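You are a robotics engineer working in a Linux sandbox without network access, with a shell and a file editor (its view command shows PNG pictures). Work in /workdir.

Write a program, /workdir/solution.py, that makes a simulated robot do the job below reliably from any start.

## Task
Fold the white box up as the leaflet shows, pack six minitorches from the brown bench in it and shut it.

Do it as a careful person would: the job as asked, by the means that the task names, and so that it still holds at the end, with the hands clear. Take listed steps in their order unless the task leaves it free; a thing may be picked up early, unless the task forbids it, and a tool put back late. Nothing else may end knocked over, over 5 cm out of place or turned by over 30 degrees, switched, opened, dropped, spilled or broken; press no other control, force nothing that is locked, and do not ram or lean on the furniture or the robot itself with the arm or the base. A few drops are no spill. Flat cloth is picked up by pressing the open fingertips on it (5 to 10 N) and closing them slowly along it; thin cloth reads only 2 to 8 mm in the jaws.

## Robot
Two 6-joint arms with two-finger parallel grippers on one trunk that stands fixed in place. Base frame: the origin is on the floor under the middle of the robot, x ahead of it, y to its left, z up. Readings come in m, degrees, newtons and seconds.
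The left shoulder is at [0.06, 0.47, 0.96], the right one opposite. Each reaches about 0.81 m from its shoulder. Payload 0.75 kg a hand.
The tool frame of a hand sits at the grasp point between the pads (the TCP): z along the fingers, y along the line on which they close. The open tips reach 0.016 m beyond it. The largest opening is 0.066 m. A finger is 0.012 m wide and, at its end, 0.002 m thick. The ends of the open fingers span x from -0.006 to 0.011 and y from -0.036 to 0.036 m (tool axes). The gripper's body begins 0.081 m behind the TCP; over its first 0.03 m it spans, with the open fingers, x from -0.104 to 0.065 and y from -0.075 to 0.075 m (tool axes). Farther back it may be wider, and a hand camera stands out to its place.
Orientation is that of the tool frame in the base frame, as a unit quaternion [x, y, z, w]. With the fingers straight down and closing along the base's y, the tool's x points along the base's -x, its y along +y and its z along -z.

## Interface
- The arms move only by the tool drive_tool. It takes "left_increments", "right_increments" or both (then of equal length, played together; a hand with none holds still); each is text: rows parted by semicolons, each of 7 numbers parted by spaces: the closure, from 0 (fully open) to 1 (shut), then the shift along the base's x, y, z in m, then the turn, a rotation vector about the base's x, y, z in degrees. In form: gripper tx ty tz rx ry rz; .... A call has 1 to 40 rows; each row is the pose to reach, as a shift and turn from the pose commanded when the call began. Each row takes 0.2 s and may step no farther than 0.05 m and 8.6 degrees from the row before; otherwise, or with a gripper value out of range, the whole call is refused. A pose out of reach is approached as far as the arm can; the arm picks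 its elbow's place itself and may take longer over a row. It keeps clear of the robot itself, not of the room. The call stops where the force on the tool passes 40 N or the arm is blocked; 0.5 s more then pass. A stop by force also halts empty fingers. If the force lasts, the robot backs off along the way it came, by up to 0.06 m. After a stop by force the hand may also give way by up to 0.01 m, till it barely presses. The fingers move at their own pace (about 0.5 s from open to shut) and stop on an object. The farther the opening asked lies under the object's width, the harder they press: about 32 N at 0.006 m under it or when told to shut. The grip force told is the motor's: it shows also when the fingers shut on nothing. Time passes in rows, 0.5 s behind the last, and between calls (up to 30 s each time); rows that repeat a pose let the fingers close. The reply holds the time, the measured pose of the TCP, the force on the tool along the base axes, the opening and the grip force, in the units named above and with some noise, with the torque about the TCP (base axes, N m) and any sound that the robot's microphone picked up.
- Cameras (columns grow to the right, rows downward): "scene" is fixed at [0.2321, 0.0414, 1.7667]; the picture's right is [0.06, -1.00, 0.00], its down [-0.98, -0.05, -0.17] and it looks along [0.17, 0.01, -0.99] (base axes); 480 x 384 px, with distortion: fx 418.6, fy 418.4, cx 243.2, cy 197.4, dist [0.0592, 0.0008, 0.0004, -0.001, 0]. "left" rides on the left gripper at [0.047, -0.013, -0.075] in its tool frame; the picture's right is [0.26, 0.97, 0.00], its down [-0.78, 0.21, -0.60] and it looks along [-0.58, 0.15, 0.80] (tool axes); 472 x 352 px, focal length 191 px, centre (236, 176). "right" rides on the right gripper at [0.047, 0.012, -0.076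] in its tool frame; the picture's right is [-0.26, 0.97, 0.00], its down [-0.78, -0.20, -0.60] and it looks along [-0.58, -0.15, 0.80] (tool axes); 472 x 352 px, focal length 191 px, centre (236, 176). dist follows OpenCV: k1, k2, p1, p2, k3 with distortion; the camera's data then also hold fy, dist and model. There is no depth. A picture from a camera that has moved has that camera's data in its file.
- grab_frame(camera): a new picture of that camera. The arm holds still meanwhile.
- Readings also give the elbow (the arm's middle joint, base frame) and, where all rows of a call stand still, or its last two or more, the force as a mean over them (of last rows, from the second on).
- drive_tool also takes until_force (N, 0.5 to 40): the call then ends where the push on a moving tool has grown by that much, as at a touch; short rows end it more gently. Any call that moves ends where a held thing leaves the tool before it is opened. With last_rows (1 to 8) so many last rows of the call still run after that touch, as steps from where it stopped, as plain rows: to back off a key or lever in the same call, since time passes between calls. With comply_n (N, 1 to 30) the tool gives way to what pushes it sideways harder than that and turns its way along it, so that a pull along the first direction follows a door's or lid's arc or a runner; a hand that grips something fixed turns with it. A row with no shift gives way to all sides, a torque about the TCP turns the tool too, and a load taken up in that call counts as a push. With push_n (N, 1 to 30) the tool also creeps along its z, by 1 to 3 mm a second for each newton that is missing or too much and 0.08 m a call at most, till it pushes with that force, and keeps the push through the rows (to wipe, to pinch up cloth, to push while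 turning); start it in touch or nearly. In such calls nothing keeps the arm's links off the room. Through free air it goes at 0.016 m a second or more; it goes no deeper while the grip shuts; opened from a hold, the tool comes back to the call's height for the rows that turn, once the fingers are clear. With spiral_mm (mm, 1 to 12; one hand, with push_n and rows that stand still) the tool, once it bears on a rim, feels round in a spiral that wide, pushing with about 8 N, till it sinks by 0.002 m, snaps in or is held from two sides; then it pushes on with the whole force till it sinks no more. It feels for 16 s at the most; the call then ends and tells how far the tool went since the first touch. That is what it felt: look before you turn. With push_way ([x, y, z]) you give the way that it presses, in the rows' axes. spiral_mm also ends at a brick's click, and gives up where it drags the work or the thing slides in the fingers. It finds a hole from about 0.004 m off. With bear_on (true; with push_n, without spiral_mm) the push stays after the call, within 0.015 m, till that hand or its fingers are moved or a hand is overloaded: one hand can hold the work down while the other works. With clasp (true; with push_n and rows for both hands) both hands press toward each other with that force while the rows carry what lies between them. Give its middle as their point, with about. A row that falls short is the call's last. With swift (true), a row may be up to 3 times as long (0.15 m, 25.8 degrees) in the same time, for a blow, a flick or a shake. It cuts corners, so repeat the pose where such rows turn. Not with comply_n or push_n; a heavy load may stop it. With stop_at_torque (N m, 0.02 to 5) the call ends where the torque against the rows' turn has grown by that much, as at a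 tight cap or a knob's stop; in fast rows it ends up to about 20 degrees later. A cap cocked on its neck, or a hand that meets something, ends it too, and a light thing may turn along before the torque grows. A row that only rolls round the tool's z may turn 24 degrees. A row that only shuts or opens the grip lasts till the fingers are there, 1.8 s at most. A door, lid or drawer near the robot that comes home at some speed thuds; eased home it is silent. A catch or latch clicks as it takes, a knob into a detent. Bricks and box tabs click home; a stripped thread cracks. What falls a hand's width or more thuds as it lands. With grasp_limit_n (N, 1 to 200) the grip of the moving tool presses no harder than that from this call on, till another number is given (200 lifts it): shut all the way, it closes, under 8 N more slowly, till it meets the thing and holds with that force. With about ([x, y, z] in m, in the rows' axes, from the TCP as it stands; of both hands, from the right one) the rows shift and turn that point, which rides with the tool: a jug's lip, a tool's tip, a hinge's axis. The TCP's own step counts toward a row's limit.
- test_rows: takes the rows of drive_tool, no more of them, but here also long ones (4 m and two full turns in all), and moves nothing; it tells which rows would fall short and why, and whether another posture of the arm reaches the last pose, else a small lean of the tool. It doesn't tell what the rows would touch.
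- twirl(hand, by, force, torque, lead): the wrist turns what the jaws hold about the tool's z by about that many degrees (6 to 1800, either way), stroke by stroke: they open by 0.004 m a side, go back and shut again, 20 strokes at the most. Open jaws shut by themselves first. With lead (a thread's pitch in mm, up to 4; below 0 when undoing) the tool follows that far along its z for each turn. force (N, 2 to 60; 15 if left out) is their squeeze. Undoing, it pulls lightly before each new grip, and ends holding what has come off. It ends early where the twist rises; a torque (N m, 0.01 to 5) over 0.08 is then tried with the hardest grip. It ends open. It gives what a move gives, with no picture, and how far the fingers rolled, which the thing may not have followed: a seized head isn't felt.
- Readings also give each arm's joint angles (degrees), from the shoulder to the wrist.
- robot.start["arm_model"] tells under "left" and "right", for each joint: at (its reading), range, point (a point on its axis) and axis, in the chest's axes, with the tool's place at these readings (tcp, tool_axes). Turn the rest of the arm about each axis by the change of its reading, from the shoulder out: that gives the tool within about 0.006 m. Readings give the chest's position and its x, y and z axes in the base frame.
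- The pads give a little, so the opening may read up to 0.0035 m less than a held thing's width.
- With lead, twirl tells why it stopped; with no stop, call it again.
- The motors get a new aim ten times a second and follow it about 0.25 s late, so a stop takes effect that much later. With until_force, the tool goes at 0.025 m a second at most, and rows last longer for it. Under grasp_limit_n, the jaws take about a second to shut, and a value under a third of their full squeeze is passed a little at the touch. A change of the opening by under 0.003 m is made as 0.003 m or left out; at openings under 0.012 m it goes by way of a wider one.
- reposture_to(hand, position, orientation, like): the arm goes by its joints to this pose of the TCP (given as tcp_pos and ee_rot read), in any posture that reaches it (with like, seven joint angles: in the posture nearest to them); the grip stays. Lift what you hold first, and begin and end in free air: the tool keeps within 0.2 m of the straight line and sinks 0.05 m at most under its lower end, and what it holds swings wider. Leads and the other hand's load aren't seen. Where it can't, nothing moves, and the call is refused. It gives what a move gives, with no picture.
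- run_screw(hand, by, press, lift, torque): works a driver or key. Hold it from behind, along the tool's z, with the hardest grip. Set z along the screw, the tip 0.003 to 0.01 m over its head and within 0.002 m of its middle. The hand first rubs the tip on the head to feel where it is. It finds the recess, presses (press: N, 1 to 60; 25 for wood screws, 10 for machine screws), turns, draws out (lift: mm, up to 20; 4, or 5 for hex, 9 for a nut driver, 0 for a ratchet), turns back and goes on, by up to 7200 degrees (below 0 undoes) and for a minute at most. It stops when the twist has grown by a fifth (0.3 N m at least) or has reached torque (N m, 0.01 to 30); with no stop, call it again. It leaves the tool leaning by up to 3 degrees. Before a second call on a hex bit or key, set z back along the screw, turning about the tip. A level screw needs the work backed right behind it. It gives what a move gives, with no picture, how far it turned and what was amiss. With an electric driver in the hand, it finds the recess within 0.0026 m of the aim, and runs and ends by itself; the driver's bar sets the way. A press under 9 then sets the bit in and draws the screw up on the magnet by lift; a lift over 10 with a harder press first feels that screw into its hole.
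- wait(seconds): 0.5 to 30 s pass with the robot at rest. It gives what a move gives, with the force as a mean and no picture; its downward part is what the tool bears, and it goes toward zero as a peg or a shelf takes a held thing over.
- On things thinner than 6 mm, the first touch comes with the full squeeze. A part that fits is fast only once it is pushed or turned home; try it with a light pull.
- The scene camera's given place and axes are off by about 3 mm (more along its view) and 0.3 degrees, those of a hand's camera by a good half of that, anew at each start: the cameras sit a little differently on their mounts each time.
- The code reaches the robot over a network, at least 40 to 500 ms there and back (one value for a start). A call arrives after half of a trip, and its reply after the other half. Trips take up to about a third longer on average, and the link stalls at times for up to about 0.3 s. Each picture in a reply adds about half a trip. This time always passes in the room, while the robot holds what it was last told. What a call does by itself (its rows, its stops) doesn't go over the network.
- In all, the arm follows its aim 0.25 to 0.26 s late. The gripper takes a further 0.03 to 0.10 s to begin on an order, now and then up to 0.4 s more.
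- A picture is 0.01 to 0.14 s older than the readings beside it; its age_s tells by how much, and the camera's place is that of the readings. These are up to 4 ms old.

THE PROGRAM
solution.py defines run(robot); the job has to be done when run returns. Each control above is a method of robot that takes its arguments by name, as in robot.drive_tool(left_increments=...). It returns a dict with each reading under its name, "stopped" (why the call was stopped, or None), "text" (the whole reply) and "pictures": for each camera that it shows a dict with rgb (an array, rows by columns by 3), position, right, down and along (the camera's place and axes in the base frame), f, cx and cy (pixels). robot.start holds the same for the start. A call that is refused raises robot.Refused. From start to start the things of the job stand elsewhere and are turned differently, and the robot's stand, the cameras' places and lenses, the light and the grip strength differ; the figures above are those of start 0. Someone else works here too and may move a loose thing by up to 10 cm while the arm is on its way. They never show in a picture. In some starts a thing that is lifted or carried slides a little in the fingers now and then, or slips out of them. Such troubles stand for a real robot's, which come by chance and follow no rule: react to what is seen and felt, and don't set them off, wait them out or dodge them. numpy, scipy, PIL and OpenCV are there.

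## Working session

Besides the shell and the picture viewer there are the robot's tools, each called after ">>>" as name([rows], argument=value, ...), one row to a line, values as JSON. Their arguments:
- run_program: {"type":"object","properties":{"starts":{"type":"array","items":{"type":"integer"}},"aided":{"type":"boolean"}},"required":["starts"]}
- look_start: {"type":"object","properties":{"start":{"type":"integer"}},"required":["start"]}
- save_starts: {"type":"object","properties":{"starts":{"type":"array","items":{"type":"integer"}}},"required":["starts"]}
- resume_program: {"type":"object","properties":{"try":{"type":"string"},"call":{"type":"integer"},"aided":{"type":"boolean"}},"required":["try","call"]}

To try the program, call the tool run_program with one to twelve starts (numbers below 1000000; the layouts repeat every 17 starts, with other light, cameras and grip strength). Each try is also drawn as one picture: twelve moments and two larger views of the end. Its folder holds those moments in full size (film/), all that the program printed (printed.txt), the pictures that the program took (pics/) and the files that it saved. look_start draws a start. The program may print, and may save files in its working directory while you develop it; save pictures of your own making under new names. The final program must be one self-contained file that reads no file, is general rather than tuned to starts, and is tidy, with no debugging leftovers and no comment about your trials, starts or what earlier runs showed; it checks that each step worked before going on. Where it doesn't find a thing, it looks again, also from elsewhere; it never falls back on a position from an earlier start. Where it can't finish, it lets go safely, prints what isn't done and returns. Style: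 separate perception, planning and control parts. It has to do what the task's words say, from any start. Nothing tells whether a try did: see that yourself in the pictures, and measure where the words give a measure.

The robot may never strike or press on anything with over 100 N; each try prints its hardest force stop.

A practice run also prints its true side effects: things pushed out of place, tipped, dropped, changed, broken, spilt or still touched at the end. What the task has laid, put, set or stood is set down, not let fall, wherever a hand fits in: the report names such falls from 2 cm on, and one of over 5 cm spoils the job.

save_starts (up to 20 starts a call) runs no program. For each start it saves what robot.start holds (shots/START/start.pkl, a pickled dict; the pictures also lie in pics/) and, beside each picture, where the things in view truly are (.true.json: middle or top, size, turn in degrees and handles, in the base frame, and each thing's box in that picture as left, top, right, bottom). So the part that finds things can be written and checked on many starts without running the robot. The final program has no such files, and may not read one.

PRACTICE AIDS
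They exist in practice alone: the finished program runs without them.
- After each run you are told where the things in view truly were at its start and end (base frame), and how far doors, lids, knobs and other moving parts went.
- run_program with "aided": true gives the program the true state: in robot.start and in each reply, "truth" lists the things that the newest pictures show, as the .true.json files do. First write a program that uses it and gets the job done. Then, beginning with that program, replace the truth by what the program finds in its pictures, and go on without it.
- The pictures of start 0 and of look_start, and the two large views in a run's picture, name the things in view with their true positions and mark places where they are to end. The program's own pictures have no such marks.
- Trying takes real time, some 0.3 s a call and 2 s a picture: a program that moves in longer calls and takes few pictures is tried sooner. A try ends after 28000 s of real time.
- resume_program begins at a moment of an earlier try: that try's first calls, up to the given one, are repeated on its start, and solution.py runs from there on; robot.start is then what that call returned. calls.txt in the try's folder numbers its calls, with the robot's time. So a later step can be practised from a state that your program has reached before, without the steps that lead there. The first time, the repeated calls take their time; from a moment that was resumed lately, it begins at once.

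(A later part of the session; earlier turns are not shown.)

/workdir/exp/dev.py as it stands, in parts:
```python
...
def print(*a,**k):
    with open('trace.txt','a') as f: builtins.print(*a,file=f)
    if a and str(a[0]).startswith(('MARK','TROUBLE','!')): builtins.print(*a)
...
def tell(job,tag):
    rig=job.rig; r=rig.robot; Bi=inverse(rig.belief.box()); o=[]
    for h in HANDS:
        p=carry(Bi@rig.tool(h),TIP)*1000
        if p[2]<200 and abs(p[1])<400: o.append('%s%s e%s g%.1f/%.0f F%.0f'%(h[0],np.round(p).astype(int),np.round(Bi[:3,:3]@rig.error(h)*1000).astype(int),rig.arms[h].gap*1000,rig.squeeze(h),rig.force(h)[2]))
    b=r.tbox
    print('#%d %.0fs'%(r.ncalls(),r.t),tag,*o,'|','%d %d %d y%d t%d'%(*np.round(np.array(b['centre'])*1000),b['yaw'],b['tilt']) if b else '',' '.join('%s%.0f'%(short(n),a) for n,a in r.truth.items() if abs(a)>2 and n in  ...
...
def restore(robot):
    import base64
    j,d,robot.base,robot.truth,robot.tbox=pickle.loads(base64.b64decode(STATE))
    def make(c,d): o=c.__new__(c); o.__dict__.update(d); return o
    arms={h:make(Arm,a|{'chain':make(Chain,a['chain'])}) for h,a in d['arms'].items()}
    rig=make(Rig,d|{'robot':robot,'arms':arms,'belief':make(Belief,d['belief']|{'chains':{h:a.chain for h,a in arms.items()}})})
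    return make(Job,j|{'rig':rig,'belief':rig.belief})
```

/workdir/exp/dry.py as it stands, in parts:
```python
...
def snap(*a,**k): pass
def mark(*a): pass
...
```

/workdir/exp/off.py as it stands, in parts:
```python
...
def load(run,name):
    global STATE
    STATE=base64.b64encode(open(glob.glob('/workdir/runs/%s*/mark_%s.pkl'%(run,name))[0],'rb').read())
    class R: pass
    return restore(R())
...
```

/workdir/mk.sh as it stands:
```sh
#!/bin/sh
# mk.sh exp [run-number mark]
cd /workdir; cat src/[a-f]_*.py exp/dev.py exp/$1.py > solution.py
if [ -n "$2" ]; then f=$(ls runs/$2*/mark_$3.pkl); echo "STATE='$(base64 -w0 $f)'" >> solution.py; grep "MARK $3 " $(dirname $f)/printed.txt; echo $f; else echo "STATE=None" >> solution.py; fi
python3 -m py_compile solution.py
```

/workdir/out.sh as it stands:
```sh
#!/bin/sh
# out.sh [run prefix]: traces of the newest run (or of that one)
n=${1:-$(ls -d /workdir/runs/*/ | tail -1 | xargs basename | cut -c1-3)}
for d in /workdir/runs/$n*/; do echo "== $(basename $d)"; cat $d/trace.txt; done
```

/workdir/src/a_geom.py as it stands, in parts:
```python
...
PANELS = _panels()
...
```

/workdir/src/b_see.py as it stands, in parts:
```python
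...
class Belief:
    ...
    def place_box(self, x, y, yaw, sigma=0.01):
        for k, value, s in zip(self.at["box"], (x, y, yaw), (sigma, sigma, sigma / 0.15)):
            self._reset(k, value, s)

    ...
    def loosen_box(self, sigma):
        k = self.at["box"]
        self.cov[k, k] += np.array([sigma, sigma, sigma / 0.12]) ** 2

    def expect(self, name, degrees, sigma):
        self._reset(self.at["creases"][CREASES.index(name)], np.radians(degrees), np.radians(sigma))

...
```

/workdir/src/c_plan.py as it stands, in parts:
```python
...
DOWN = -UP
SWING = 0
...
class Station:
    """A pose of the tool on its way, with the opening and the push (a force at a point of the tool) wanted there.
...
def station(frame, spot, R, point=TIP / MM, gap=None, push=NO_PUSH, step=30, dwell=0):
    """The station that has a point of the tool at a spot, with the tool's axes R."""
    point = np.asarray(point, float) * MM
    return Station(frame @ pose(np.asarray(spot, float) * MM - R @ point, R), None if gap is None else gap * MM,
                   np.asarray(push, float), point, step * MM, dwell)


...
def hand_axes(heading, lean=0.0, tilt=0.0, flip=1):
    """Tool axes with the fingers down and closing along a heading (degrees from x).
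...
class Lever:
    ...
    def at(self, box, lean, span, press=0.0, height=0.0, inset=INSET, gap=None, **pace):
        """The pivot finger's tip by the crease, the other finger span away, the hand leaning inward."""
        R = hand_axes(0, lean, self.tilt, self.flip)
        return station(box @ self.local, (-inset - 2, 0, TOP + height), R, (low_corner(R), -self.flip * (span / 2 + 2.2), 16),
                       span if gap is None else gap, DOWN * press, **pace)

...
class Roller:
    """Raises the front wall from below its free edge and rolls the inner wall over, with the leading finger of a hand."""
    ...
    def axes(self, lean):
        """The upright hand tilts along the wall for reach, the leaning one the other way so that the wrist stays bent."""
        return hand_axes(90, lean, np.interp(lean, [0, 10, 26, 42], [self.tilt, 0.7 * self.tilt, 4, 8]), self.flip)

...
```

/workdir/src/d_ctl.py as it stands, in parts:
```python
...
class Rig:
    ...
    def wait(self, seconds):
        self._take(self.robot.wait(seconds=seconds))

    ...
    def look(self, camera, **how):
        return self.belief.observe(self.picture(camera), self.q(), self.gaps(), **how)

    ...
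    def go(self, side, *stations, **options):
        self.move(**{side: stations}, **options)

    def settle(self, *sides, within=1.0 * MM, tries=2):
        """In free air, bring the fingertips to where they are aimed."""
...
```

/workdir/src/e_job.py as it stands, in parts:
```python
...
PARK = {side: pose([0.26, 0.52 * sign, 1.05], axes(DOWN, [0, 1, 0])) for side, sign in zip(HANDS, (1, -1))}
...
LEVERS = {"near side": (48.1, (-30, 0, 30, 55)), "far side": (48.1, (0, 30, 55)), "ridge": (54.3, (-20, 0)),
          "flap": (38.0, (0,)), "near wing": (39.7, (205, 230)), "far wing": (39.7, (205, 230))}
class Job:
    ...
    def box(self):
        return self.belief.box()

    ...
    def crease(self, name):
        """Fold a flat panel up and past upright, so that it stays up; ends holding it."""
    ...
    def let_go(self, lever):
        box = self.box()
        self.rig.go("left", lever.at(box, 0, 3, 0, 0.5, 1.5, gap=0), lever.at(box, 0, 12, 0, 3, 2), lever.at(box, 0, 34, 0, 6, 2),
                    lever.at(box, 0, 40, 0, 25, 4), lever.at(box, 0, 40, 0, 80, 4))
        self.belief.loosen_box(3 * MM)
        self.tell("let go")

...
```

```bash
cd /workdir && cat src/e_job.py exp/dev.py exp/e15.py
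```

```text
# ======================================================================================
# The job
# ======================================================================================

PARK = {side: pose([0.26, 0.52 * sign, 1.05], axes(DOWN, [0, 1, 0])) for side, sign in zip(HANDS, (1, -1))}
WORK_X = 0.385
SET = 67.0
LEVERS = {"near side": (48.1, (-30, 0, 30, 55)), "far side": (48.1, (0, 30, 55)), "ridge": (54.3, (-20, 0)),
          "flap": (38.0, (0,)), "near wing": (39.7, (205, 230)), "far wing": (39.7, (205, 230))}


class Job:
    def __init__(self, robot):
        self.rig = Rig(robot)
        self.belief = self.rig.belief

    def box(self):
        return self.belief.box()

    def obstacles(self, side, but=()):
        other = HANDS[1 - HANDS.index(side)]
        arm = self.rig.arms[other]
        return np.concatenate([rim_points(self.belief.frames(), but),
                               body_points(arm_bodies(arm.chain, arm.q, self.rig.tool(other), arm.gap)[:7])])

    def plan_lever(self, name):
        width, places = LEVERS[name]
        levers = [Lever(name, width, *option) for option in itertools.product(places, (0, -12, 12, -24, 24), (1, -1))]
        return choose(self.belief, "left", levers, lambda lever: lever.extremes(self.box()), self.obstacles("left"),
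                      lambda lever: abs(lever.tilt) / 30)

    def stroke(self, lever, rest):
        """Pinch a panel's edge and lean with it; gives False, with the pinch kept, where the edge slides up by itself."""
        rig, flat, span = self.rig, rest < 8, lever.span(rest)
        rig.go("left", lever.at_edge(self.box(), rest, 5, 14), lever.at_edge(self.box(), rest, 5, 4, step=5))
        rig.settle("left")
        if flat:
            rig.go("left", lever.at_edge(self.box(), rest, 5, 0, 3, step=3), lever.at_edge(self.box(), rest, -3.5, 0, 3, step=3))
            self.belief.shift_box(-3.5 * MM * (self.box() @ lever.local)[:3, 0])
        box, lean = self.box(), lever.level() if flat else 1
        rig.go("left", lever.at(box, lean, span + 5 * (not flat), 20, step=3), lever.at(box, lean, span - 2, 20, gap=span - 11, dwell=3),
               grasp_limit_n=9)
        self.tell("pinched")
        if rest > 22 and rig.squeeze("left") < 5:
            return False
        press = 20 + np.clip(0.8 * (22 - rig.force("left")[2]), -3, 10)
        gap = rig.arms["left"].gap / MM
        leans = np.r_[lean, lean + 1.5, np.linspace(lean + 4, lever.STROKE, 9)]
        way = [lever.at(box, degrees, gap - 0.3 * k, press, inset=lever.INSET - (span - 2 - gap).clip(0, 5), gap=max(span - 14.3 - 3.3 * k, 5))
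               for k, degrees in enumerate(leans)]
        way[-1].dwell = 20
        rig.go("left", *way, unbroken=True)
        self.tell("stroke")
        gap = max(rig.arms["left"].gap / MM + 4, 30)
        rig.go("left", lever.at(box, 24, gap, 8), lever.at(box, 24, gap, height=5), lever.at(box, 20, 66, height=8),
               lever.at(box, 0, 66, height=45))
        self.belief.loosen_box(4 * MM)
        return True

    def crease(self, name):
        """Fold a flat panel up and past upright, so that it stays up; ends holding it."""
        rig, belief = self.rig, self.belief
        for tried in range(9):
            lever = self.plan_lever(name)
            rig.go("left", raised(lever.at_edge(self.box(), 0, 5, 75).T, 0, 66, SWING))
            if tried:
                belief.expect(name, 20, 25)
            self.look("left", guesses=[{name: a} for a in ((0, 20, 40, 60) if tried else (0,))])
            rest = max(belief.angle(name), 0)
            if self.stroke(lever, rest):
                continue
            box = self.box()
            rig.go("left", lever.at(box, 0, lever.span(rest) - 13, 12), lever.at(box, 0, 8, 9, inset=2),
                   lever.at(box, 0, 3, 5, inset=1.5, gap=0, dwell=3), grasp_limit_n=20)
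            self.tell("closed")
            if 1.2 * MM < rig.arms["left"].gap < 7 * MM:
                rig.go("left", lever.at(box, 34, 3, 4, 0.5, 2, gap=0, dwell=20))
                self.tell("overbent")
                belief.expect(name, SET, 4)
                return lever
            self.let_go(lever)
        raise Trouble("the %s does not come up" % name)

    def let_go(self, lever):
        box = self.box()
        self.rig.go("left", lever.at(box, 0, 3, 0, 0.5, 1.5, gap=0), lever.at(box, 0, 12, 0, 3, 2), lever.at(box, 0, 34, 0, 6, 2),
                    lever.at(box, 0, 40, 0, 25, 4), lever.at(box, 0, 40, 0, 80, 4))
        self.belief.loosen_box(3 * MM)
        self.tell("let go")

    def carry_box(self, lever, x, y, yaw=0.0):
        """With a wall in the jaws, set the box down elsewhere."""
        start, goal = self.box(), pose([x, y, BENCH], turn(UP, yaw))
        self.rig.go("left", lever.at(start, 0, 3, 0, 0.5, 1.5, gap=0), lever.at(start, 0, 3, 0, 3, 1.5, gap=0),
                    lever.at(goal, 0, 3, 0, 3, 1.5, gap=0, step=15), lever.at(goal, 0, 3, 0, 0.5, 1.5, gap=0, dwell=1))
        self.belief.place_box(x, y, np.radians(yaw), 5 * MM)

    def fold_sides(self, y):
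        for name in ("near side", "far side"):
            lever = self.crease(name)
            self.carry_box(lever, WORK_X, y)
            self.let_go(lever)

    def hold_down(self, spot, R, force):
        """Stations that press shut fingers on the card."""
        drop = -((np.vstack([finger_corners(0, sign) for sign in (1, -1)]) - TIP) @ R.T)[:, 2].min() / MM
        return [station(self.box(), (*spot, TOP + drop + height), R, gap=0, push=DOWN * press, step=step)
                for height, press, step in ((60, 0, SWING), (12, 0, 30), (0, 0, 5), (0, force, 5))]

    def ear_way(self, name, flip):
        """Stations that take an ear by its top, turn it in past square and leave it."""
        box, (sx, sy) = self.box(), np.sign(PANELS[name].outline[0])

        def at(degrees, **how):
            frame = unfold({PANELS[name].parent: 90, name: degrees}, box)[name]
            return pinching(frame, (sx * 126, sy * 114), (-sx, 0), flip, **how)

        out, up = sx * box[:3, 0], UP
        return ([shifted(at(0), 12 * out + 60 * up, 56, SWING), shifted(at(0), 12 * out), at(0, gap=14), at(0, gap=0, dwell=2)],
                [at(degrees) for degrees in range(20, 140, 20)] + [at(140, dwell=12)],
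                [at(120), at(100), at(82), shifted(at(80), 2 * out, 26), shifted(at(80), 6 * out + 60 * up)])

    def fold_ears(self):
        rig = self.rig
        for side, across in (("far", -60), ("near", 65)):
            ears = {side + end: max((self.ear_way(side + end, flip) for flip in (1, -1)),
                                    key=lambda way: room_along(self.belief.chains["left"], way[0] + way[1]))
                    for end in (" back ear", " front ear")}
            swept = body_points([body for _, bend, _ in ears.values() for s in bend for body in hand_bodies(s.T, 0)])
            holds = [self.hold_down((across, -172), hand_axes(0, *option), 12)
                     for option in itertools.product((-12, 0, 12), (28, 35), (1, -1))]
            rig.go("right", *choose(self.belief, "right", holds, lambda way: way[2:3], swept))
            self.tell("held")
            for name, (take, bend, leave) in ears.items():
                rig.go("left", *take, grasp_limit_n=20)
                self.tell("took " + name)
                rig.go("left", *bend)
                self.tell("bent")
                rig.go("left", *leave)
                self.tell("free")
                self.belief.expect(name, 78, 4)
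            rig.move(left=[raised(rig.aimed("left"), 60)], right=[raised(rig.aimed("right"), 0), raised(rig.aimed("right"), 60)])

    def follow_grip(self, side, box, held):
        """The box is where the hand has taken it; it was at box when the hand was at held."""
        T = self.rig.tool(side) @ inverse(held) @ box
        yaw = np.arctan2(T[1, 0] - T[0, 1], T[0, 0] + T[1, 1])
        spot = carry(self.rig.tool(side), TIP) - _about_z(yaw) @ carry(inverse(box) @ held, TIP)
        self.belief.place_box(spot[0], spot[1], yaw, 3 * MM)

    def sweep(self, roller, box):
        return ([roller.over(box, front, 18, lean, 0, 2) for front, lean in ((50, 54), (64, 50), (78, 45), (91, 40))]
                + [roller.over(box, 91, curl, lean, 52, 3) for curl, lean in ((30, 34), (45, 28), (60, 23), (75, 18), (90, 14))])

    def raise_front(self, x, y):
        rig, start, goal = self.rig, self.box(), pose([x, y, BENCH])

        def grip(box, flip, **how):
            return wall_grip(box, "far side", 35, flip, **how)

        flip = choose(self.belief, "left", (1, -1), lambda flip: [grip(start, flip), grip(goal, flip)], self.obstacles("left"),
                      lambda flip: 0.5 * grip(goal, flip).T[1, 0])
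        rollers = [Roller(*option) for option in itertools.product((-10, 5, 20), (-8, -16, -24), (1, -1))]
        walls = rim_points(unfold({"near side": 90, "far side": 90, "front": 90, "ridge": 90, "inner": 90}, goal))
        roller = choose(self.belief, "right", rollers,
                        lambda roller: [roller.under(start, 0, 0, 22), roller.fork(goal, 6, 44, -92, 4), roller.fork(goal, 6, 9, lean=4)],
                        np.vstack([walls, body_points(hand_bodies(grip(goal, flip).T, 0))]), lambda roller: abs(roller.tilt) / 60)
        print(roller.__dict__)
        out = 12 * start[:3, 0]
        rig.move(left=[shifted(grip(start, flip), out + 70 * UP, 56, SWING), shifted(grip(start, flip), out), grip(start, flip, gap=14),
                       grip(start, flip, gap=0, dwell=2)],
                 right=[roller.under(start, 0, 0, 22, (0, -25, 50), step=SWING)], grasp_limit_n=30)
        self.tell("gripped")
        rig.move(left=[grip(tipped(start, 22), flip, step=12)], right=[roller.under(start, 0, 0, 22, (0, -25, -5))])
        self.tell("lifted")
        rig.go("right", roller.under(start, 0, 0, 22, (0, 0, -5), step=8), roller.under(start, 7, 6, 22, force=1, step=8))
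        self.tell("under")
        steps = ((start, 16, 10, 15), (start, 26, 13, 8), (start, 36, 15, 1), (goal, 36, 15, 1))
        rig.duet([grip(tipped(box, tip), flip, step=12, push=-1.5 * box[:3, 1]) for box, _, _, tip in steps],
                 [roller.under(box, front, curl, tip, force=2, step=12) for box, front, curl, tip in steps])
        self.tell("dragged")
        rig.go("left", grip(goal, flip, push=[0, -2, 0]), grip(goal, flip, push=[0, -2, -14]))
        self.follow_grip("left", goal, grip(goal, flip).T)
        self.tell("raised")
        print(self.belief.x[:3] * [1000, 1000, 57.3])
        self.roller = roller.__dict__
        mark(self, "raised")

    def roll_front(self):
        for s in self.sweep(Roller(**self.roller), self.box()):
            self.rig.go("right", s)
            self.tell("sweep")

import pickle, time
np.set_printoptions(precision=1,suppress=True,linewidth=200)
NAMES={'left side':'near side','right side':'far side','left back ear':'near back ear','left front ear':'near front ear','right back ear':'far back ear','right front ear':'far front ear','back wall':'back','front wall':'front','wall top':'ridge','inner wall':'inner','lid':'lid','lid flap':'flap','left lid wing':'near wing','right lid wing':'far wing'}
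import builtins
def print(*a,**k):
    with open('trace.txt','a') as f: builtins.print(*a,file=f)
    if a and str(a[0]).startswith(('MARK','TROUBLE','!')): builtins.print(*a)
def short(n): return ''.join(w[0] for w in n.split()).upper() if ' ' in n else n
class Rec:
    def __init__(s,robot):
        s.base=0; s.r=robot; s.start=robot.start; s.log=[('start',{},robot.start)]; s.Refused=robot.Refused; s.truth={}; s.tbox=None; s.fresh=set(); s.t=0; s.eat(robot.start)
    def eat(s,r):
        s.t=r.get('time_s',s.t)
        if 'truth' in r: s.fresh=set()
        for t in r.get('truth',[]):
            if t['name']=='white box': s.tbox=t
            elif t['name'].startswith('white box') and 'now' in t: s.truth[NAMES[t['name'][10:]]]=t['now']; s.fresh.add(NAMES[t['name'][10:]])
    def __getattr__(s,n):
        f=getattr(s.r,n)
        def g(**k):
            r=f(**k); s.log.append((n,k,r)); s.eat(r)
            odd=[l for l in r.get('text','').split('\n') if l and not l.startswith(('left_','right_','chest','time','left j','right j','stops so far','truth'))]
            if odd and n!='grab_frame': print('   #%d SAYS'%s.ncalls(),[o[:110] for o in odd])
            return r
        return g
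    def note(s,*a): s.log.append(('note',{},a))
    def ncalls(s): return s.base+sum(1 for l in s.log if l[0] not in('note','start'))
    def save(s): pickle.dump(s.log,open('log.pkl','wb'))
def tell(job,tag):
    rig=job.rig; r=rig.robot; Bi=inverse(rig.belief.box()); o=[]
    for h in HANDS:
        p=carry(Bi@rig.tool(h),TIP)*1000
        if p[2]<200 and abs(p[1])<400: o.append('%s%s e%s g%.1f/%.0f F%.0f'%(h[0],np.round(p).astype(int),np.round(Bi[:3,:3]@rig.error(h)*1000).astype(int),rig.arms[h].gap*1000,rig.squeeze(h),rig.force(h)[2]))
    b=r.tbox
    print('#%d %.0fs'%(r.ncalls(),r.t),tag,*o,'|','%d %d %d y%d t%d'%(*np.round(np.array(b['centre'])*1000),b['yaw'],b['tilt']) if b else '',' '.join('%s%.0f'%(short(n),a) for n,a in r.truth.items() if abs(a)>2 and n in r.fresh))
def snap(rig,cam,**k):
    v=rig.picture(cam); rig.robot.note('belief',cam,rig.belief.x.copy(),rig.belief.cov.copy(),rig.q(),rig.gaps(),dict(rig.belief.mounts)); return v
def see(job,cam,**k):
    rig=job.rig
    v=snap(rig,cam); s=rig.belief.observe(v,rig.q(),rig.gaps(),**k); b=rig.belief.x[:3]
    print('  see',cam,'%.2f'%s,b[:2]*1000,'%.1f'%np.degrees(b[2]),' '.join('%s%.0f(%.0f)'%(short(n),a,rig.belief.doubt(n)) for n,a in rig.belief.angles().items() if abs(a)>2)); return s
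Job.tell=tell; Job.look=see
def begin(robot):
    job=Job(robot); rig=job.rig; B=rig.belief
    for h in HANDS: B.mounts[h]=find_mount(View(h,robot.start['pictures'][h]))
    B.place_box(0.45,0.15,0)
    for h in HANDS: rig.anchor(h,PARK[h])
    B.search(snap(rig,'scene'),rig.q(),np.arange(-180,180,4)); job.look('scene')
    return job
def run(robot):
    r=Rec(robot)
    try: main(r)
    except Trouble as e: print('TROUBLE',e)
    finally: r.save()
def mark(job,name):
    rig=job.rig; r=rig.robot
    blob=pickle.dumps(({k:v for k,v in job.__dict__.items() if k not in('rig','belief')},rig.__dict__|{'robot':None,'reply':{k:v for k,v in rig.reply.items() if k not in('pictures','truth')},'arms':{h:a.__dict__|{'chain':a.chain.__dict__} for h,a in rig.arms.items()},'belief':{k:v for k,v in rig.belief.__dict__.items() if k!='chains'}},r.ncalls(),r.truth,r.tbox))
    open('mark_%s.pkl'%name,'wb').write(blob); print('MARK',name,r.ncalls())
def restore(robot):
    import base64
    j,d,robot.base,robot.truth,robot.tbox=pickle.loads(base64.b64decode(STATE))
    def make(c,d): o=c.__new__(c); o.__dict__.update(d); return o
    arms={h:make(Arm,a|{'chain':make(Chain,a['chain'])}) for h,a in d['arms'].items()}
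    rig=make(Rig,d|{'robot':robot,'arms':arms,'belief':make(Belief,d['belief']|{'chains':{h:a.chain for h,a in arms.items()}})})
    return make(Job,j|{'rig':rig,'belief':rig.belief})
def main(robot):
    job=restore(robot); rig=job.rig
    job.look('scene'); job.raise_front(0.335,0.125)
    R=Roller(**job.roller); box=job.box()
    rig.go('right',*job.sweep(R,box)[:9]); job.tell('c90')
    rig.go('right',*[R.over(box,91,c,12,50,f,dwell=1) for c,f in ((100,4),(85,2))*8]); job.tell('dither'); mark(job,'dithered')
    for h,g,b,l,f in ((36,46,-94,8,3),(24,43,-93,6,4),(14,42,-92,4,3),(6,42,-91,4,2),(6,32,-89,4,0),(6,22,-88,4,0),(6,14,-88,4,0)):
        rig.go('right',R.fork(box,h,g,b,l,f)); job.tell('h%d g%d'%(h,g))
    s=R.fork(box,6,9,lean=4); s.gap=0; s.dwell=3
    rig.go('right',s); job.tell('pinch'); snap(rig,'right')
    rig.go('right',shifted(s,[0,0,0],30),shifted(s,[0,0,70],30)); job.tell('off')
    g=rig.aimed('left'); rig.go('left',raised(g,0,0),raised(g,0,30),raised(g,80,30)); job.tell('free'); mark(job,'rolled'); snap(rig,'scene')
```

```bash
cd /workdir && ./out.sh 037 && cat runs/037_start0/printed.txt | tail -30; ls runs/037_start0 runs/037_start0/pics; cat exp/raw.py exp/off.py exp/dry.py
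```

```text
== 037_start0
  see scene 0.87 [383.8 221.5] -0.1 NS67(4) NFE78(4) NBE78(4) FS72(1) FFE79(4) FBE80(3)
{'across': -10, 'tilt': -16, 'flip': 1}
#94 274s gripped l[103  36  15] e[1 1 1] g2.0/25 F-0 r[  22 -205   78] e[0 0 0] g0.0/25 F-5 | 385 220 742 y0 t0 NFE77 FS90 FBE78 FFE78
#95 276s lifted l[82 35 88] e[ 1  0 -1] g2.0/26 F-4 r[  20 -207   23] e[-2 -2  1] g0.0/25 F5 | 376 219 782 y1 t19 NBE77 NFE77 FS92 FBE78 FFE77
#96 278s under l[83 35 90] e[1 0 1] g2.0/26 F-2 r[  14 -180   44] e[-1 -2 -1] g0.0/25 F-10 | 376 218 783 y1 t19 NBE77 NFE77 front6 ridge4 inner3 FS91 FBE78 FFE78
#97 283s dragged l[ 58 -56  20] e[5 6 3] g2.2/26 F5 r[ -18 -248   57] e[-1  1  1] g0.0/25 F-8 | 340 128 749 y0 t5 NFE77 back5 front23 ridge10 inner9 FS88 FBE78 FFE80
#98 284s raised l[101  35  15] e[5 3 1] g2.0/26 F19 r[  25 -154   57] e[-1  1  1] g0.0/25 F-8 | 339 126 742 y0 t0 NFE77 front36 ridge8 inner8 FS90 FBE78 FFE86
[339.6 127.5   0.2]
MARK raised 98
#99 290s c90 l[101  35  15] e[4 3 1] g2.0/25 F18 r[-12 -70  51] e[-7  2  6] g51.5/0 F12 | 339 127 741 y0 t0 NS81 NFE134 front92 ridge72 inner12 FS90 FBE78 FFE115
#101 301s dither l[101  35  15] e[4 3 1] g2.0/26 F18 r[ -8 -70  55] e[-2  2  4] g48.7/0 F-3 | 339 127 741 y0 t0 NS87 NFE89 front84 ridge82 inner7 FS90 FBE78 FFE89
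MARK dithered 101
#102 302s h36 g46 l[101  35  15] e[4 3 1] g2.0/26 F19 r[ -7 -70  44] e[-2  1  4] g45.9/0 F6 | 339 127 741 y0 t0 NS90 NFE89 front84 ridge94 inner12 FS90 FBE78 FFE89
#103 304s h24 g43 l[101  35  15] e[4 3 1] g2.0/25 F17 r[ -7 -70  30] e[-2  1  2] g43.1/0 F6 | 339 127 741 y0 t0 NS90 NFE89 front87 ridge90 inner38 FS90 FBE78 FFE89
#104 305s h14 g42 l[101  35  15] e[4 3 1] g2.0/25 F17 r[ -7 -70  19] e[-2  1  2] g43.4/1 F7 | 339 127 741 y0 t0 NS90 NFE90 front88 ridge97 inner41 FS90 FBE78 FFE90
#105 306s h6 g42 l[101  35  15] e[4 2 1] g2.0/25 F16 r[ -8 -67  10] e[-3  3  2] g43.4/1 F4 | 339 127 741 y0 t0 NS90 NFE90 front88 ridge96 inner38 FS90 FBE78 FFE90
   #106 SAYS ['stopped in row 1 (right hand): the held thing left the tool; the commanded pose is now the measured one']
#107 309s h6 g32 l[101  34  15] e[4 2 1] g2.0/25 F2 r[ -8 -73   8] e[-3  1  0] g31.4/3 F0 | 339 126 742 y0 t0 NS90 NFE90 front88 ridge97 inner55 FS90 FBE78 FFE90
#108 310s h6 g22 l[101  35  15] e[4 3 1] g2.0/26 F1 r[ -8 -75   8] e[-3  3  0] g25.2/15 F-8 | 339 127 742 y0 t0 NS90 NFE90 front89 ridge96 inner63 FS90 FBE78 FFE90
#109 311s h6 g14 l[102  35  15] e[5 2 1] g2.0/26 F1 r[ -8 -77   9] e[-2  4  1] g21.3/20 F-7 | 339 126 743 y0 t0 NS89 NFE90 front89 ridge86 inner78 FS90 FBE77 FFE90
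#110 312s pinch l[102  35  15] e[5 3 1] g2.0/26 F0 r[ -7 -82   9] e[-2  1  1] g9.5/30 F-6 | 340 127 742 y0 t0 NS88 NFE90 front90 ridge70 inner109 FS90 FBE77 FFE90
#112 315s off l[101  34  15] e[4 2 1] g2.0/26 F0 r[ -4 -84  78] e[1 0 1] g29.7/0 F-5 | 339 126 742 y0 t0 NS89 NFE90 front90 ridge78 inner101 FS90 FBE77 FFE90
#113 318s free l[116  28 117] e[19 -5 23] g30.0/0 F-5 r[ -4 -84  80] e[1 0 2] g29.7/0 F-6 | 350 120 741 y0 t0 NS89 NFE90 front90 ridge78 inner100 FS89 FBE77 FFE90
MARK rolled 113
MARK raised 98
MARK dithered 101
MARK rolled 113
runs/037_start0:
calls.txt
film
film.png
log.pkl
mark_dithered.pkl
mark_raised.pkl
mark_rolled.pkl
pics
printed.txt
solution.py
trace.txt

runs/037_start0/pics:
125_scene.json
125_scene.png
145_right.json
145_right.png
149_scene.json
149_scene.png
import pickle,sys,glob,numpy as np
d=glob.glob('/workdir/runs/%s*'%sys.argv[1])[0]; base=int(sys.argv[2]); k=base-1
for n,a,r in pickle.load(open(d+'/log.pkl','rb')):
    if n=='note': continue
    k+=1
    if int(sys.argv[3])<=k<=int(sys.argv[4]) and n!='grab_frame':
        print(k,n[:5],r['time_s'],*['%s %s F%s T%s'%(h[0],np.round(np.array(r[h+'_tcp_pos'])*1000),r[h+'_wrist_force'],r[h+'_wrist_torque']) for h in('left','right')],r['stopped'])
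        if len(sys.argv)>5: print(a); print([l for l in r['text'].split('\n') if not l.startswith(('left_','right_','truth'))])
# offline helper: load(run, mark) gives a job with no robot
import pickle,glob,base64,subprocess
src=''.join(open(f).read() for f in sorted(glob.glob('/workdir/src/[a-f]_*.py')))+open('/workdir/exp/dev.py').read()
exec(src)
print=builtins.print
def load(run,name):
    global STATE
    STATE=base64.b64encode(open(glob.glob('/workdir/runs/%s*/mark_%s.pkl'%(run,name))[0],'rb').read())
    class R: pass
    return restore(R())
def audit(job,side,way,points=None):
    for s in way:
        q=job.belief.chains[side].joints(s.T)
        print(np.round(carry(s.T,TIP)*1000),'q',None if q is None else np.degrees(q).round(),'room %.2f'%joint_room(q),'' if points is None else 'clear %.0f'%(1000*clearance(hand_bodies(s.T,0)[2:],points)))
def put(job,side,s):
    a=job.rig.arms[side]; a.q=a.goal=job.belief.joints(side,s.T)
    if s.gap is not None: a.gap=a.asked_gap=s.gap
# dry run of the current solution.py from its STATE with an ideal robot
import sys,builtins
exec(open('/workdir/solution.py').read())
class Dry:
    Refused=type('Refused',(Exception,),{})
    def __init__(s): s.start={}; s.n=0
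def dry_play(self,tracks,**o):
    n=max(len(r) for r in tracks.values()); dry_play.rows+=n+3
    for side,rows in tracks.items():
        a=self.arms[side]; last=a.chain.tool(a.goal)
        for q,g,p,pt in rows:
            T=a.chain.tool(q)
            if np.linalg.norm(T[:3,3]-last[:3,3])>0.047 or angle_between(T,last)>8.3 or np.abs(q-a.goal).max()>0.5: builtins.print('BIG STEP',side,np.degrees(q-a.goal))
            last=T; a.q=a.goal=q; a.asked_gap=g; a.gap=max(g,0.0023); a.push=p
        builtins.print('  ',side,len(rows),'rows to',np.round(carry(self.tool(side),TIP)*1000),'q',np.degrees(a.q).round())
    worst=9
    for k in range(n):
        qs={h:(tracks[h][min(k,len(tracks[h])-1)][:2] if h in tracks else (self.arms[h].q,self.arms[h].gap)) for h in HANDS}
        b={h:arm_bodies(self.arms[h].chain,q,self.belief.tool(h,q),g) for h,(q,g) in qs.items()}
        worst=min(worst,clearance(b['left'][2:7],body_points(b['right'][:7])),clearance(b['right'][2:7],body_points(b['left'][:7])))
    if worst<0.012: builtins.print('   CLEARANCE %.0f'%(worst*1000))
dry_play.rows=0
Rig.play=dry_play; Rig.anchor=lambda s,side,T: s.arms[side].restart(T); Rig.wait=lambda s,t:None
Job.tell=lambda j,t: builtins.print(t); Job.look=lambda j,*a,**k: 1.0
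def snap(*a,**k): pass
def mark(*a): pass
print=builtins.print
class R: pass
main(R()); print('time %.0f s'%(dry_play.rows*0.2))
```

View /workdir/start0/pics/000_scene.png

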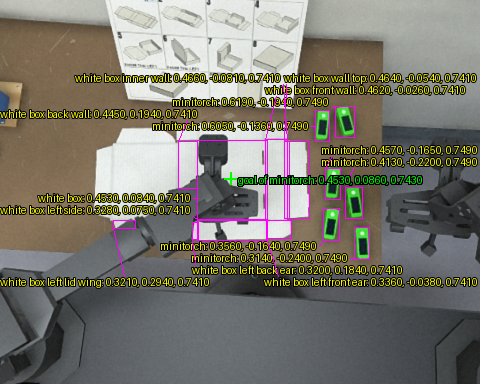

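```bash
cd /workdir && python3 - <<'E'
import pickle
L=pickle.load(open('runs/037_start0/log.pkl','rb'))
for n,a,r in L[-8:]:
    if n=='note': continue
    print(n, [k for k in r.keys()])
n,a,r=[l for l in L if l[0]=='drive_tool'][-3]
print(r['text'])
for t in L[-2][2]['truth'] if L[-2][0]!='note' else L[-1][2]['truth']: print(t)
E
cat runs/037_start0/calls.txt | tail -25; ls v | head -50
```

```text
drive_tool ['stopped', 'text', 'time_s', 'left_tcp_pos', 'left_ee_rot', 'left_wrist_force', 'left_wrist_torque', 'left_finger_gap', 'left_grasp_force', 'left_joint angles', 'left_elbow', 'right_tcp_pos', 'right_ee_rot', 'right_wrist_force', 'right_wrist_torque', 'right_finger_gap', 'right_grasp_force', 'right_joint angles', 'right_elbow', "right joints allow a turn about the tool's z of", 'chest position', 'chest axes', 'truth', 'pictures']
drive_tool ['stopped', 'text', 'time_s', 'left_tcp_pos', 'left_ee_rot', 'left_wrist_force', 'left_mean force', 'left_wrist_torque', 'left_finger_gap', 'left_grasp_force', 'left_joint angles', 'left_elbow', 'right_tcp_pos', 'right_ee_rot', 'right_wrist_force', 'right_mean force', 'right_wrist_torque', 'right_finger_gap', 'right_grasp_force', 'right_joint angles', 'right_elbow', "right joints allow a turn about the tool's z of", 'chest position', 'chest axes', 'truth', 'pictures']
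grab_frame ['stopped', 'text', 'taken', 'truth', 'pictures']
drive_tool ['stopped', 'text', 'time_s', 'left_tcp_pos', 'left_ee_rot', 'left_wrist_force', 'left_wrist_torque', 'left_finger_gap', 'left_grasp_force', 'left_joint angles', 'left_elbow', 'right_tcp_pos', 'right_ee_rot', 'right_wrist_force', 'right_wrist_torque', 'right_finger_gap', 'right_grasp_force', 'right_joint angles', 'right_elbow', "right joints allow a turn about the tool's z of", 'chest position', 'chest axes', 'truth', 'pictures']
drive_tool ['stopped', 'text', 'time_s', 'left_tcp_pos', 'left_ee_rot', 'left_wrist_force', 'left_wrist_torque', 'left_finger_gap', 'left_grasp_force', 'left_joint angles', 'left_elbow', 'right_tcp_pos', 'right_ee_rot', 'right_wrist_force', 'right_wrist_torque', 'right_finger_gap', 'right_grasp_force', 'right_joint angles', 'right_elbow', "left joints allow a turn about the tool's z of", 'chest position', 'chest axes', 'truth', 'pictures']
grab_frame ['stopped', 'text', 'taken', 'truth', 'pictures']
time_s: 312.3
left_tcp_pos: [0.4423, 0.1683, 0.7722]
left_ee_rot: [-0.69, 0.724, 0.002, 0.001]
left_wrist_force: [1.1, -1.4, 0.1]
left_mean force: [1.14, -0.09, -0.62]
left_wrist_torque: [0.25, 0.03, -0.08]
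left_finger_gap: 0.002
left_grasp_force: 25.5
left_joint angles: [38.3, 41.4, 0.0, 84.0, -0.1, 54.8, 125.5]
left_elbow: [0.2511, 0.319, 1.1459]
right_tcp_pos: [0.3309, 0.0444, 0.7645]
right_ee_rot: [0.0, 0.992, 0.035, 0.123]
right_wrist_force: [2.4, 8.6, -5.9]
right_mean force: [5.61, 15.78, -5.03]
right_wrist_torque: [0.02, -0.13, 0.15]
right_finger_gap: 0.0095
right_grasp_force: 29.7
right_joint angles: [66.0, 53.9, 0.0, 61.9, -13.6, 55.4, 72.9]
right_elbow: [0.1729, -0.2161, 1.089]
right joints allow a turn about the tool's z of: [100.0, -240.0]
chest position: [-0.0001, -0.0001, 0.9601]
chest axes: [[1.0, 0.0, 0.0], [0.0, 1.0, 0.0], [0.0, 0.0, 1.0]]
{'name': 'white box', 'centre': [0.35, 0.12, 0.741], 'size': [0.203, 0.173, 0.003], 'yaw': 0.0, 'tilt': 0, 'foot_top_z': [0.74, 0.743]}
{'name': 'minitorch', 'centre': [0.413, -0.22, 0.749], 'size': [0.074, 0.03, 0.019], 'yaw': 10.0, 'tilt': 0, 'foot_top_z': [0.74, 0.759]}
{'name': 'white box inside', 'top': [0.35, 0.121, 0.743], 'size': [0.176, 0.136], 'yaw': 0.0}
{'name': 'minitorch', 'centre': [0.619, -0.194, 0.749], 'size': [0.074, 0.03, 0.019], 'yaw': 16.0, 'tilt': 0, 'foot_top_z': [0.74, 0.759]}
{'name': 'minitorch', 'centre': [0.356, -0.164, 0.749], 'size': [0.074, 0.03, 0.019], 'yaw': -7.0, 'tilt': 0, 'foot_top_z': [0.74, 0.759]}
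{'name': 'minitorch', 'centre': [0.314, -0.24, 0.749], 'size': [0.074, 0.03, 0.019], 'yaw': 4.0, 'tilt': 0, 'foot_top_z': [0.74, 0.759]}
{'name': 'minitorch', 'centre': [0.605, -0.136, 0.749], 'size': [0.074, 0.03, 0.019], 'yaw': -3.0, 'tilt': 0, 'foot_top_z': [0.74, 0.759]}
{'name': 'minitorch', 'centre': [0.457, -0.165, 0.749], 'size': [0.074, 0.03, 0.019], 'yaw': -4.0, 'tilt': 0, 'foot_top_z': [0.74, 0.759]}
{'name': 'white box wall top', 'centre': [0.35, 0.036, 0.79], 'moves': 'turns', 'axis': [-1.0, 0.0, 0.0], 'pivot': [0.35, 0.033, 0.79], 'now': 78.5, 'shut_open': [90.0, 0.0]}
{'name': 'white box inner wall', 'centre': [0.35, 0.04, 0.767], 'handles': [[0.35, 0.04, 0.752]], 'moves': 'turns', 'axis': [-1.0, 0.0, 0.0], 'pivot': [0.35, 0.039, 0.791], 'now': 100.5, 'shut_open': [90.0, 0.0]}
{'name': 'white box front wall', 'centre': [0.35, 0.033, 0.766], 'moves': 'turns', 'axis': [-1.0, 0.0, 0.0], 'pivot': [0.35, 0.033, 0.741], 'now': 89.5, 'shut_open': [90.0, 0.0]}
{'name': 'white box left front ear', 'centre': [0.277, 0.036, 0.766], 'handles': [[0.3, 0.036, 0.757]], 'moves': 'turns', 'axis': [-0.02, 0.0, 1.0], 'pivot': [0.248, 0.036, 0.766], 'now': 89.6, 'shut_open': [90.0, 0.0]}
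{'name': 'white box right front ear', 'centre': [0.423, 0.037, 0.766], 'handles': [[0.4, 0.036, 0.762]], 'moves': 'turns', 'axis': [-0.02, 0.0, -1.0], 'pivot': [0.452, 0.037, 0.766], 'now': 89.6, 'shut_open': [90.0, 0.0]}
{'name': 'white box right side', 'centre': [0.452, 0.12, 0.766], 'moves': 'turns', 'axis': [0.0, -1.0, 0.0], 'pivot': [0.451, 0.12, 0.741], 'now': 88.6, 'shut_open': [90.0, 0.0]}
{'name': 'white box right back ear', 'centre': [0.425, 0.209, 0.766], 'handles': [[0.405, 0.214, 0.762]], 'moves': 'turns', 'axis': [0.02, 0.0, 1.0], 'pivot': [0.452, 0.203, 0.766], 'now': 77.3, 'shut_open': [90.0, 0.0]}
{'name': 'white box left side', 'centre': [0.248, 0.119, 0.766], 'moves': 'turns', 'axis': [0.0, 1.0, 0.0], 'pivot': [0.248, 0.119, 0.741], 'now': 88.6, 'shut_open': [90.0, 0.0]}
90 261.4 s drive_tool
91 265.4 s drive_tool
92 267.1 s drive_tool
93 267.3 s grab_frame
94 273.8 s drive_tool
95 276.0 s drive_tool
96 278.1 s drive_tool
97 282.6 s drive_tool
98 283.9 s drive_tool
99 290.2 s drive_tool
100 298.9 s drive_tool
101 301.0 s drive_tool
102 302.5 s drive_tool
103 304.1 s drive_tool
104 305.2 s drive_tool
105 306.3 s drive_tool
106 307.9 s drive_tool
107 308.8 s drive_tool
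108 309.7 s drive_tool
109 310.6 s drive_tool
110 312.3 s drive_tool
111 312.4 s grab_frame
112 315.0 s drive_tool
113 317.7 s drive_tool
114 317.9 s grab_frame
a.png
b.png
c.png
```

View /workdir/runs/037_start0/film.png

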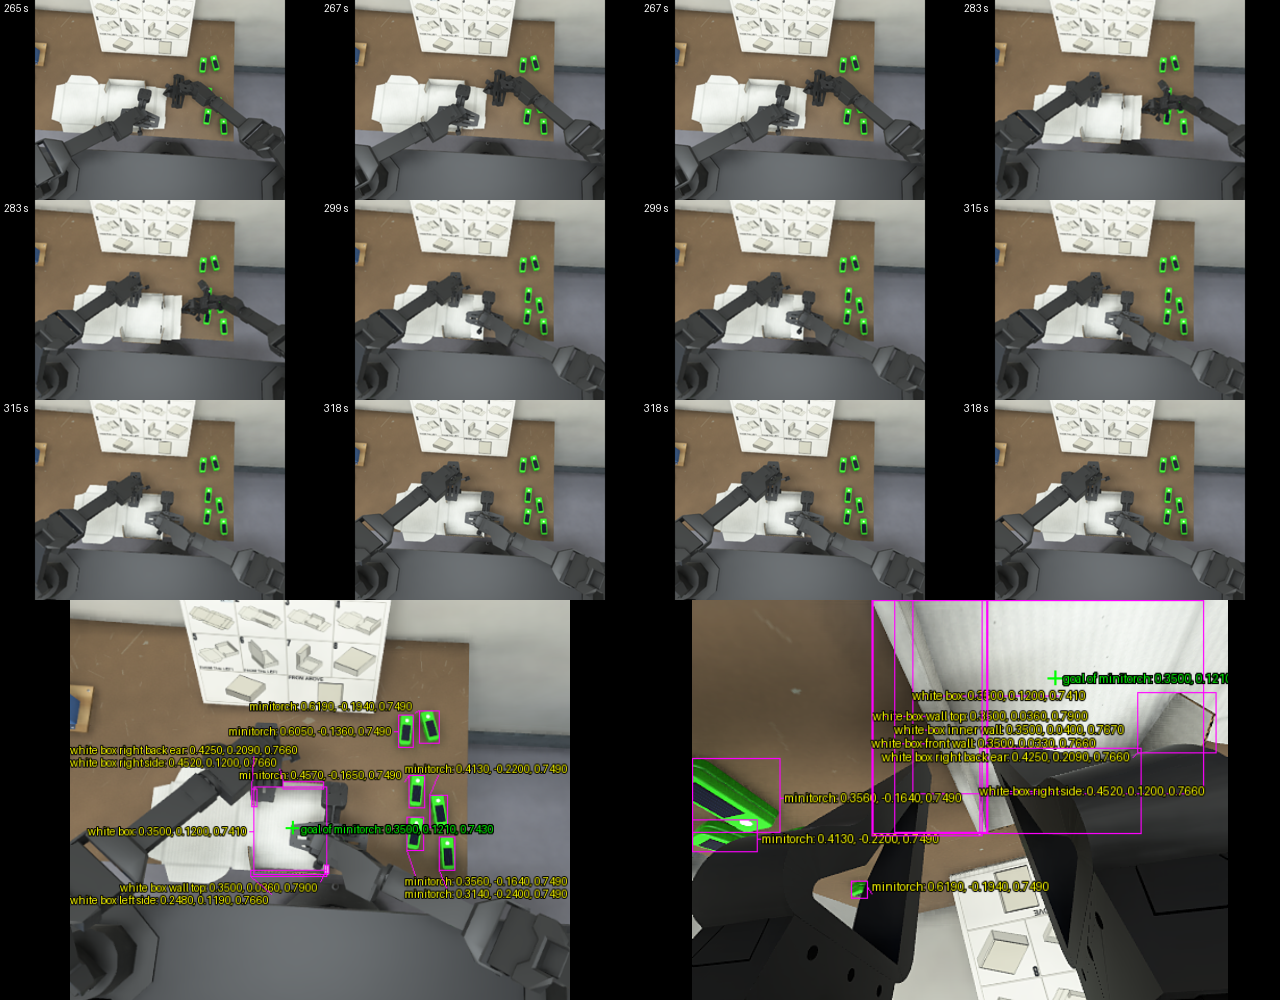

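```bash
cd /workdir && cat > exp/e16.py <<'E'
def main(robot):
    job=restore(robot); rig=job.rig
    job.belief.place_box(0.350,0.120,0,0.001)
    R=Roller(**job.roller); box=job.box()
    rig.wait(10); job.tell('wait')
    rig.go('left',Station(PARK['left'],step=SWING))
    A=hand_axes(0,-16,0,1)
    for x in (0,):
      for fl in (1,):
        A=R.axes(0)
        rig.go('right',station(box,(x,-83.5,65),A,gap=0,dwell=2)); rig.settle('right'); job.tell('above'); snap(rig,'right')
        for f in (0,8,16,24,32):
            rig.go('right',station(box,(x,-83.5,52),A,gap=0,push=DOWN*f,step=4,dwell=2)); job.tell('press %d'%f)
        rig.go('right',station(box,(x,-83.5,52),A,gap=0),station(box,(x,-83.5,75),A,gap=0)); job.tell('up')
    rig.go('right',station(box,(x,-30,75),A,gap=66)); snap(rig,'right'); snap(rig,'scene')
E
./mk.sh e16 037 rolled
```

```text
MARK rolled 113
runs/037_start0/mark_rolled.pkl
```

>>> resume_program(try="037_start0", call=113, aided=true)

```text
start 0: the program ran to its end; ended at 345 s after 11 calls; force stops 0; side effects: none; picture: runs/038_start0/film.png
truly, at the start (base frame, m): white box middle [0.453, 0.084, 0.741], turned 4.0 degrees; minitorch middle [0.413, -0.22, 0.749], turned 10.0 degrees; white box inside top [0.453, 0.086, 0.743], turned 4.0 degrees; minitorch middle [0.619, -0.194, 0.749], turned 16.0 degrees; minitorch middle [0.356, -0.164, 0.749], turned -7.0 degrees; minitorch middle [0.314, -0.24, 0.749], turned 4.0 degrees; minitorch middle [0.605, -0.136, 0.749], turned -3.0 degrees; minitorch middle [0.457, -0.165, 0.749], turned -4.0 degrees; white box left side middle [0.328, 0.075, 0.741], turned to 0.0 degrees (shut 90.0, open 0.0); white box left back ear middle [0.32, 0.184, 0.741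], turned to 0.0 degrees (shut 90.0, open 0.0); white box left front ear middle [0.336, -0.038, 0.741], turned to -0.0 degrees (shut 90.0, open 0.0); white box back wall middle [0.445, 0.194, 0.741], turned to -0.0 degrees (shut 90.0, open 0.0); white box front wall middle [0.462, -0.026, 0.741], turned to -0.0 degrees (shut 90.0, open 0.0); white box left lid wing middle [0.321, 0.294, 0.741], turned to 0.0 degrees (shut 90.0, open 0.0); white box wall top middle [0.464, -0.054, 0.741], turned to -0.0 degrees (shut 90.0, open 0.0); white box inner wall middle [0.466, -0.081, 0.741], turned to -0.0 degrees (shut 90.0, open 0.0)
truly, at the end (base frame, m): white box middle [0.35, 0.12, 0.742], turned 0.0 degrees; minitorch middle [0.413, -0.22, 0.749], turned 10.0 degrees; white box inside top [0.35, 0.121, 0.743], turned 0.0 degrees; minitorch middle [0.619, -0.194, 0.749], turned 16.0 degrees; minitorch middle [0.356, -0.164, 0.749], turned -7.0 degrees; minitorch middle [0.314, -0.24, 0.749], turned 4.0 degrees; minitorch middle [0.605, -0.136, 0.749], turned -3.0 degrees; minitorch middle [0.457, -0.165, 0.749], turned -4.0 degrees; white box wall top middle [0.35, 0.036, 0.789], turned to 91.1 degrees (shut 90.0, open 0.0); white box inner wall middle [0.35, 0.04, 0.766], turned to 88.0 degrees (shut 90.0, open 0.0); white box front wall middle [0.35, 0.033, 0.766], turned to 89.4 degrees (shut 90.0, open 0.0); white box left front ear middle [0.278, 0.036, 0.766], turned to 89.6 degrees (shut 90.0, open 0.0); white box right front ear middle [0.423, 0.036, 0.766], turned to 89.6 degrees (shut 90.0, open 0.0); white box left side middle [0.248, 0.119, 0.766], turned to 89.3 degrees (shut 90.0, open 0.0); white box right side middle [0.452, 0.12, 0.766], turned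 to 89.3 degrees (shut 90.0, open 0.0); white box right back ear middle [0.425, 0.209, 0.766], turned to 77.3 degrees (shut 90.0, open 0.0)
truly, parts that move: white box left side turns from 90 (shut) to 0 (open) degrees: 0 at the start, 0 to 90 on the way, 89.3 at the end; white box left back ear turns from 90 (shut) to 0 (open) degrees: 0 at the start, 0 to 77.2 on the way, 76.8 at the end; white box left front ear turns from 90 (shut) to 0 (open) degrees: -0 at the start, -0 to 133.7 on the way, 89.6 at the end; white box back wall turns from 90 (shut) to 0 (open) degrees: -0 at the start, -0.2 to 5.3 on the way, 0 at the end; white box front wall turns from 90 (shut) to 0 (open) degrees: -0 at the start, -0 to 91.6 on the way, 89.4 at the end; white box left lid wing turns from 90 (shut) to 0 (open) degrees: 0 at the start, 0 to 0 on the way, 0 at the end; white box wall top turns from 90 (shut) to 0 (open) degrees: -0 at the start, -0.2 to 96.9 on the way, 91.1 at the end; white box inner wall turns from 90 (shut) to 0 (open) degrees: -0 at the start, -0 to 109.3 on the way, 88 at the end
TROUBLE the right hand cannot reach [0.3 0.1 0.8]
```

```bash
cd /workdir && ./out.sh; ls runs/038*/pics
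```

```text
== 038_start0
#114 328s wait l[107  36 120] e[20 -4 26] g30.0/0 F-4 r[-13 -75  83] e[2 1 6] g29.7/0 F-3 | 350 120 741 y0 t0 NS89 NFE90 front90 ridge78 inner100 FS89 FBE77 FFE90
#117 335s above r[  0 -83  65] e[0 0 0] g0.0/23 F1 | 350 120 741 y0 t0 NS89 NBE77 NFE90 front90 ridge78 inner100 FS89 FBE77 FFE90
#119 338s press 0 r[  1 -82  56] e[1 2 4] g0.0/23 F6 | 350 120 741 y0 t0 NS89 NBE77 NFE90 front90 ridge79 inner100 FS89 FFE90
   #120 SAYS ['heard: click, click']
#120 339s press 8 r[  1 -82  55] e[1 2 3] g0.0/23 F15 | 350 120 741 y0 t0 NS89 NBE77 NFE90 front90 ridge81 inner98 FS89 FFE90
#121 340s press 16 r[  1 -82  55] e[1 2 3] g0.0/22 F22 | 350 120 742 y0 t0 NS89 NBE77 NFE90 front90 ridge85 inner94 FS89 FFE90
#122 342s press 24 r[  1 -82  54] e[1 1 2] g0.0/23 F28 | 350 120 743 y0 t1 NS89 NBE77 NFE90 front89 ridge88 inner91 FS89 FFE90
#123 343s press 32 r[  0 -83  54] e[0 1 2] g0.0/23 F37 | 350 120 744 y0 t1 NS89 NBE77 NFE90 front89 ridge91 inner88 FS89 FFE90
#124 345s up r[  1 -81  76] e[1 2 1] g0.0/23 F-5 | 350 120 742 y0 t0 NS89 NFE90 front89 ridge91 inner88 FS89 FBE77 FFE90
TROUBLE the right hand cannot reach [0.3 0.1 0.8]
155_right.json
155_right.png
```

```bash
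cd /workdir && cat > exp/e17.py <<'E'
def main(robot):
    job=restore(robot); rig=job.rig; B=job.belief
    B.place_box(0.350,0.120,0,0.002)
    for n in ('front','ridge','inner','near side','far side','near front ear','far front ear'): B.expect(n,90,0.001)
    R=Roller(**job.roller); box=job.box()
    rig.go('left',Station(PARK['left'],step=SWING))
    A=R.axes(0)
    rig.go('right',station(box,(0,-83.5,65),A,gap=0,dwell=2)); rig.settle('right')
    rig.go('right',station(box,(0,-83.5,52),A,gap=0,push=DOWN*28,step=4,dwell=2),station(box,(0,-83.5,52),A,gap=0),station(box,(0,-83.5,95),A,gap=0)); job.tell('pressed')
    rig.go('right',Station(PARK['right'],step=SWING)); job.look('scene')
    mark(job,'tray')
    for name in ('far wing','flap','near wing'):
        lever=job.crease(name); job.let_go(lever)
        B.expect(name,65,10); job.look('left'); mark(job,name.replace(' ','_'))
        box=job.box(); ins=PANELS[name].solid and LEVERS[name][0]+3
        rig.go('left',lever.at(box,0,66,height=60,inset=ins),lever.at(box,0,66,height=3,inset=ins),lever.at(box,0,66,8,inset=ins)); job.tell('astride')
        for l,g,f in ((10,54,8),(28,47,8),(35,37,8),(35,27,8),(22,22,10),(10,20,15)):
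            rig.go('left',lever.at(box,l,g,f,inset=ins)); job.tell('l%d g%d'%(l,g))
        rig.wait(3); job.tell('held')
        rig.go('left',lever.at(box,20,24,0,inset=ins),lever.at(box,30,45,0,5,inset=ins),lever.at(box,10,66,0,60,inset=ins)); job.tell('off')
        B.expect(name,95,15); B.loosen_box(0.004); job.look('left',guesses=[{name:a} for a in (70,85,100)])
    mark(job,'winged')
E
./mk.sh e17 037 rolled
```

```text
MARK rolled 113
runs/037_start0/mark_rolled.pkl
```

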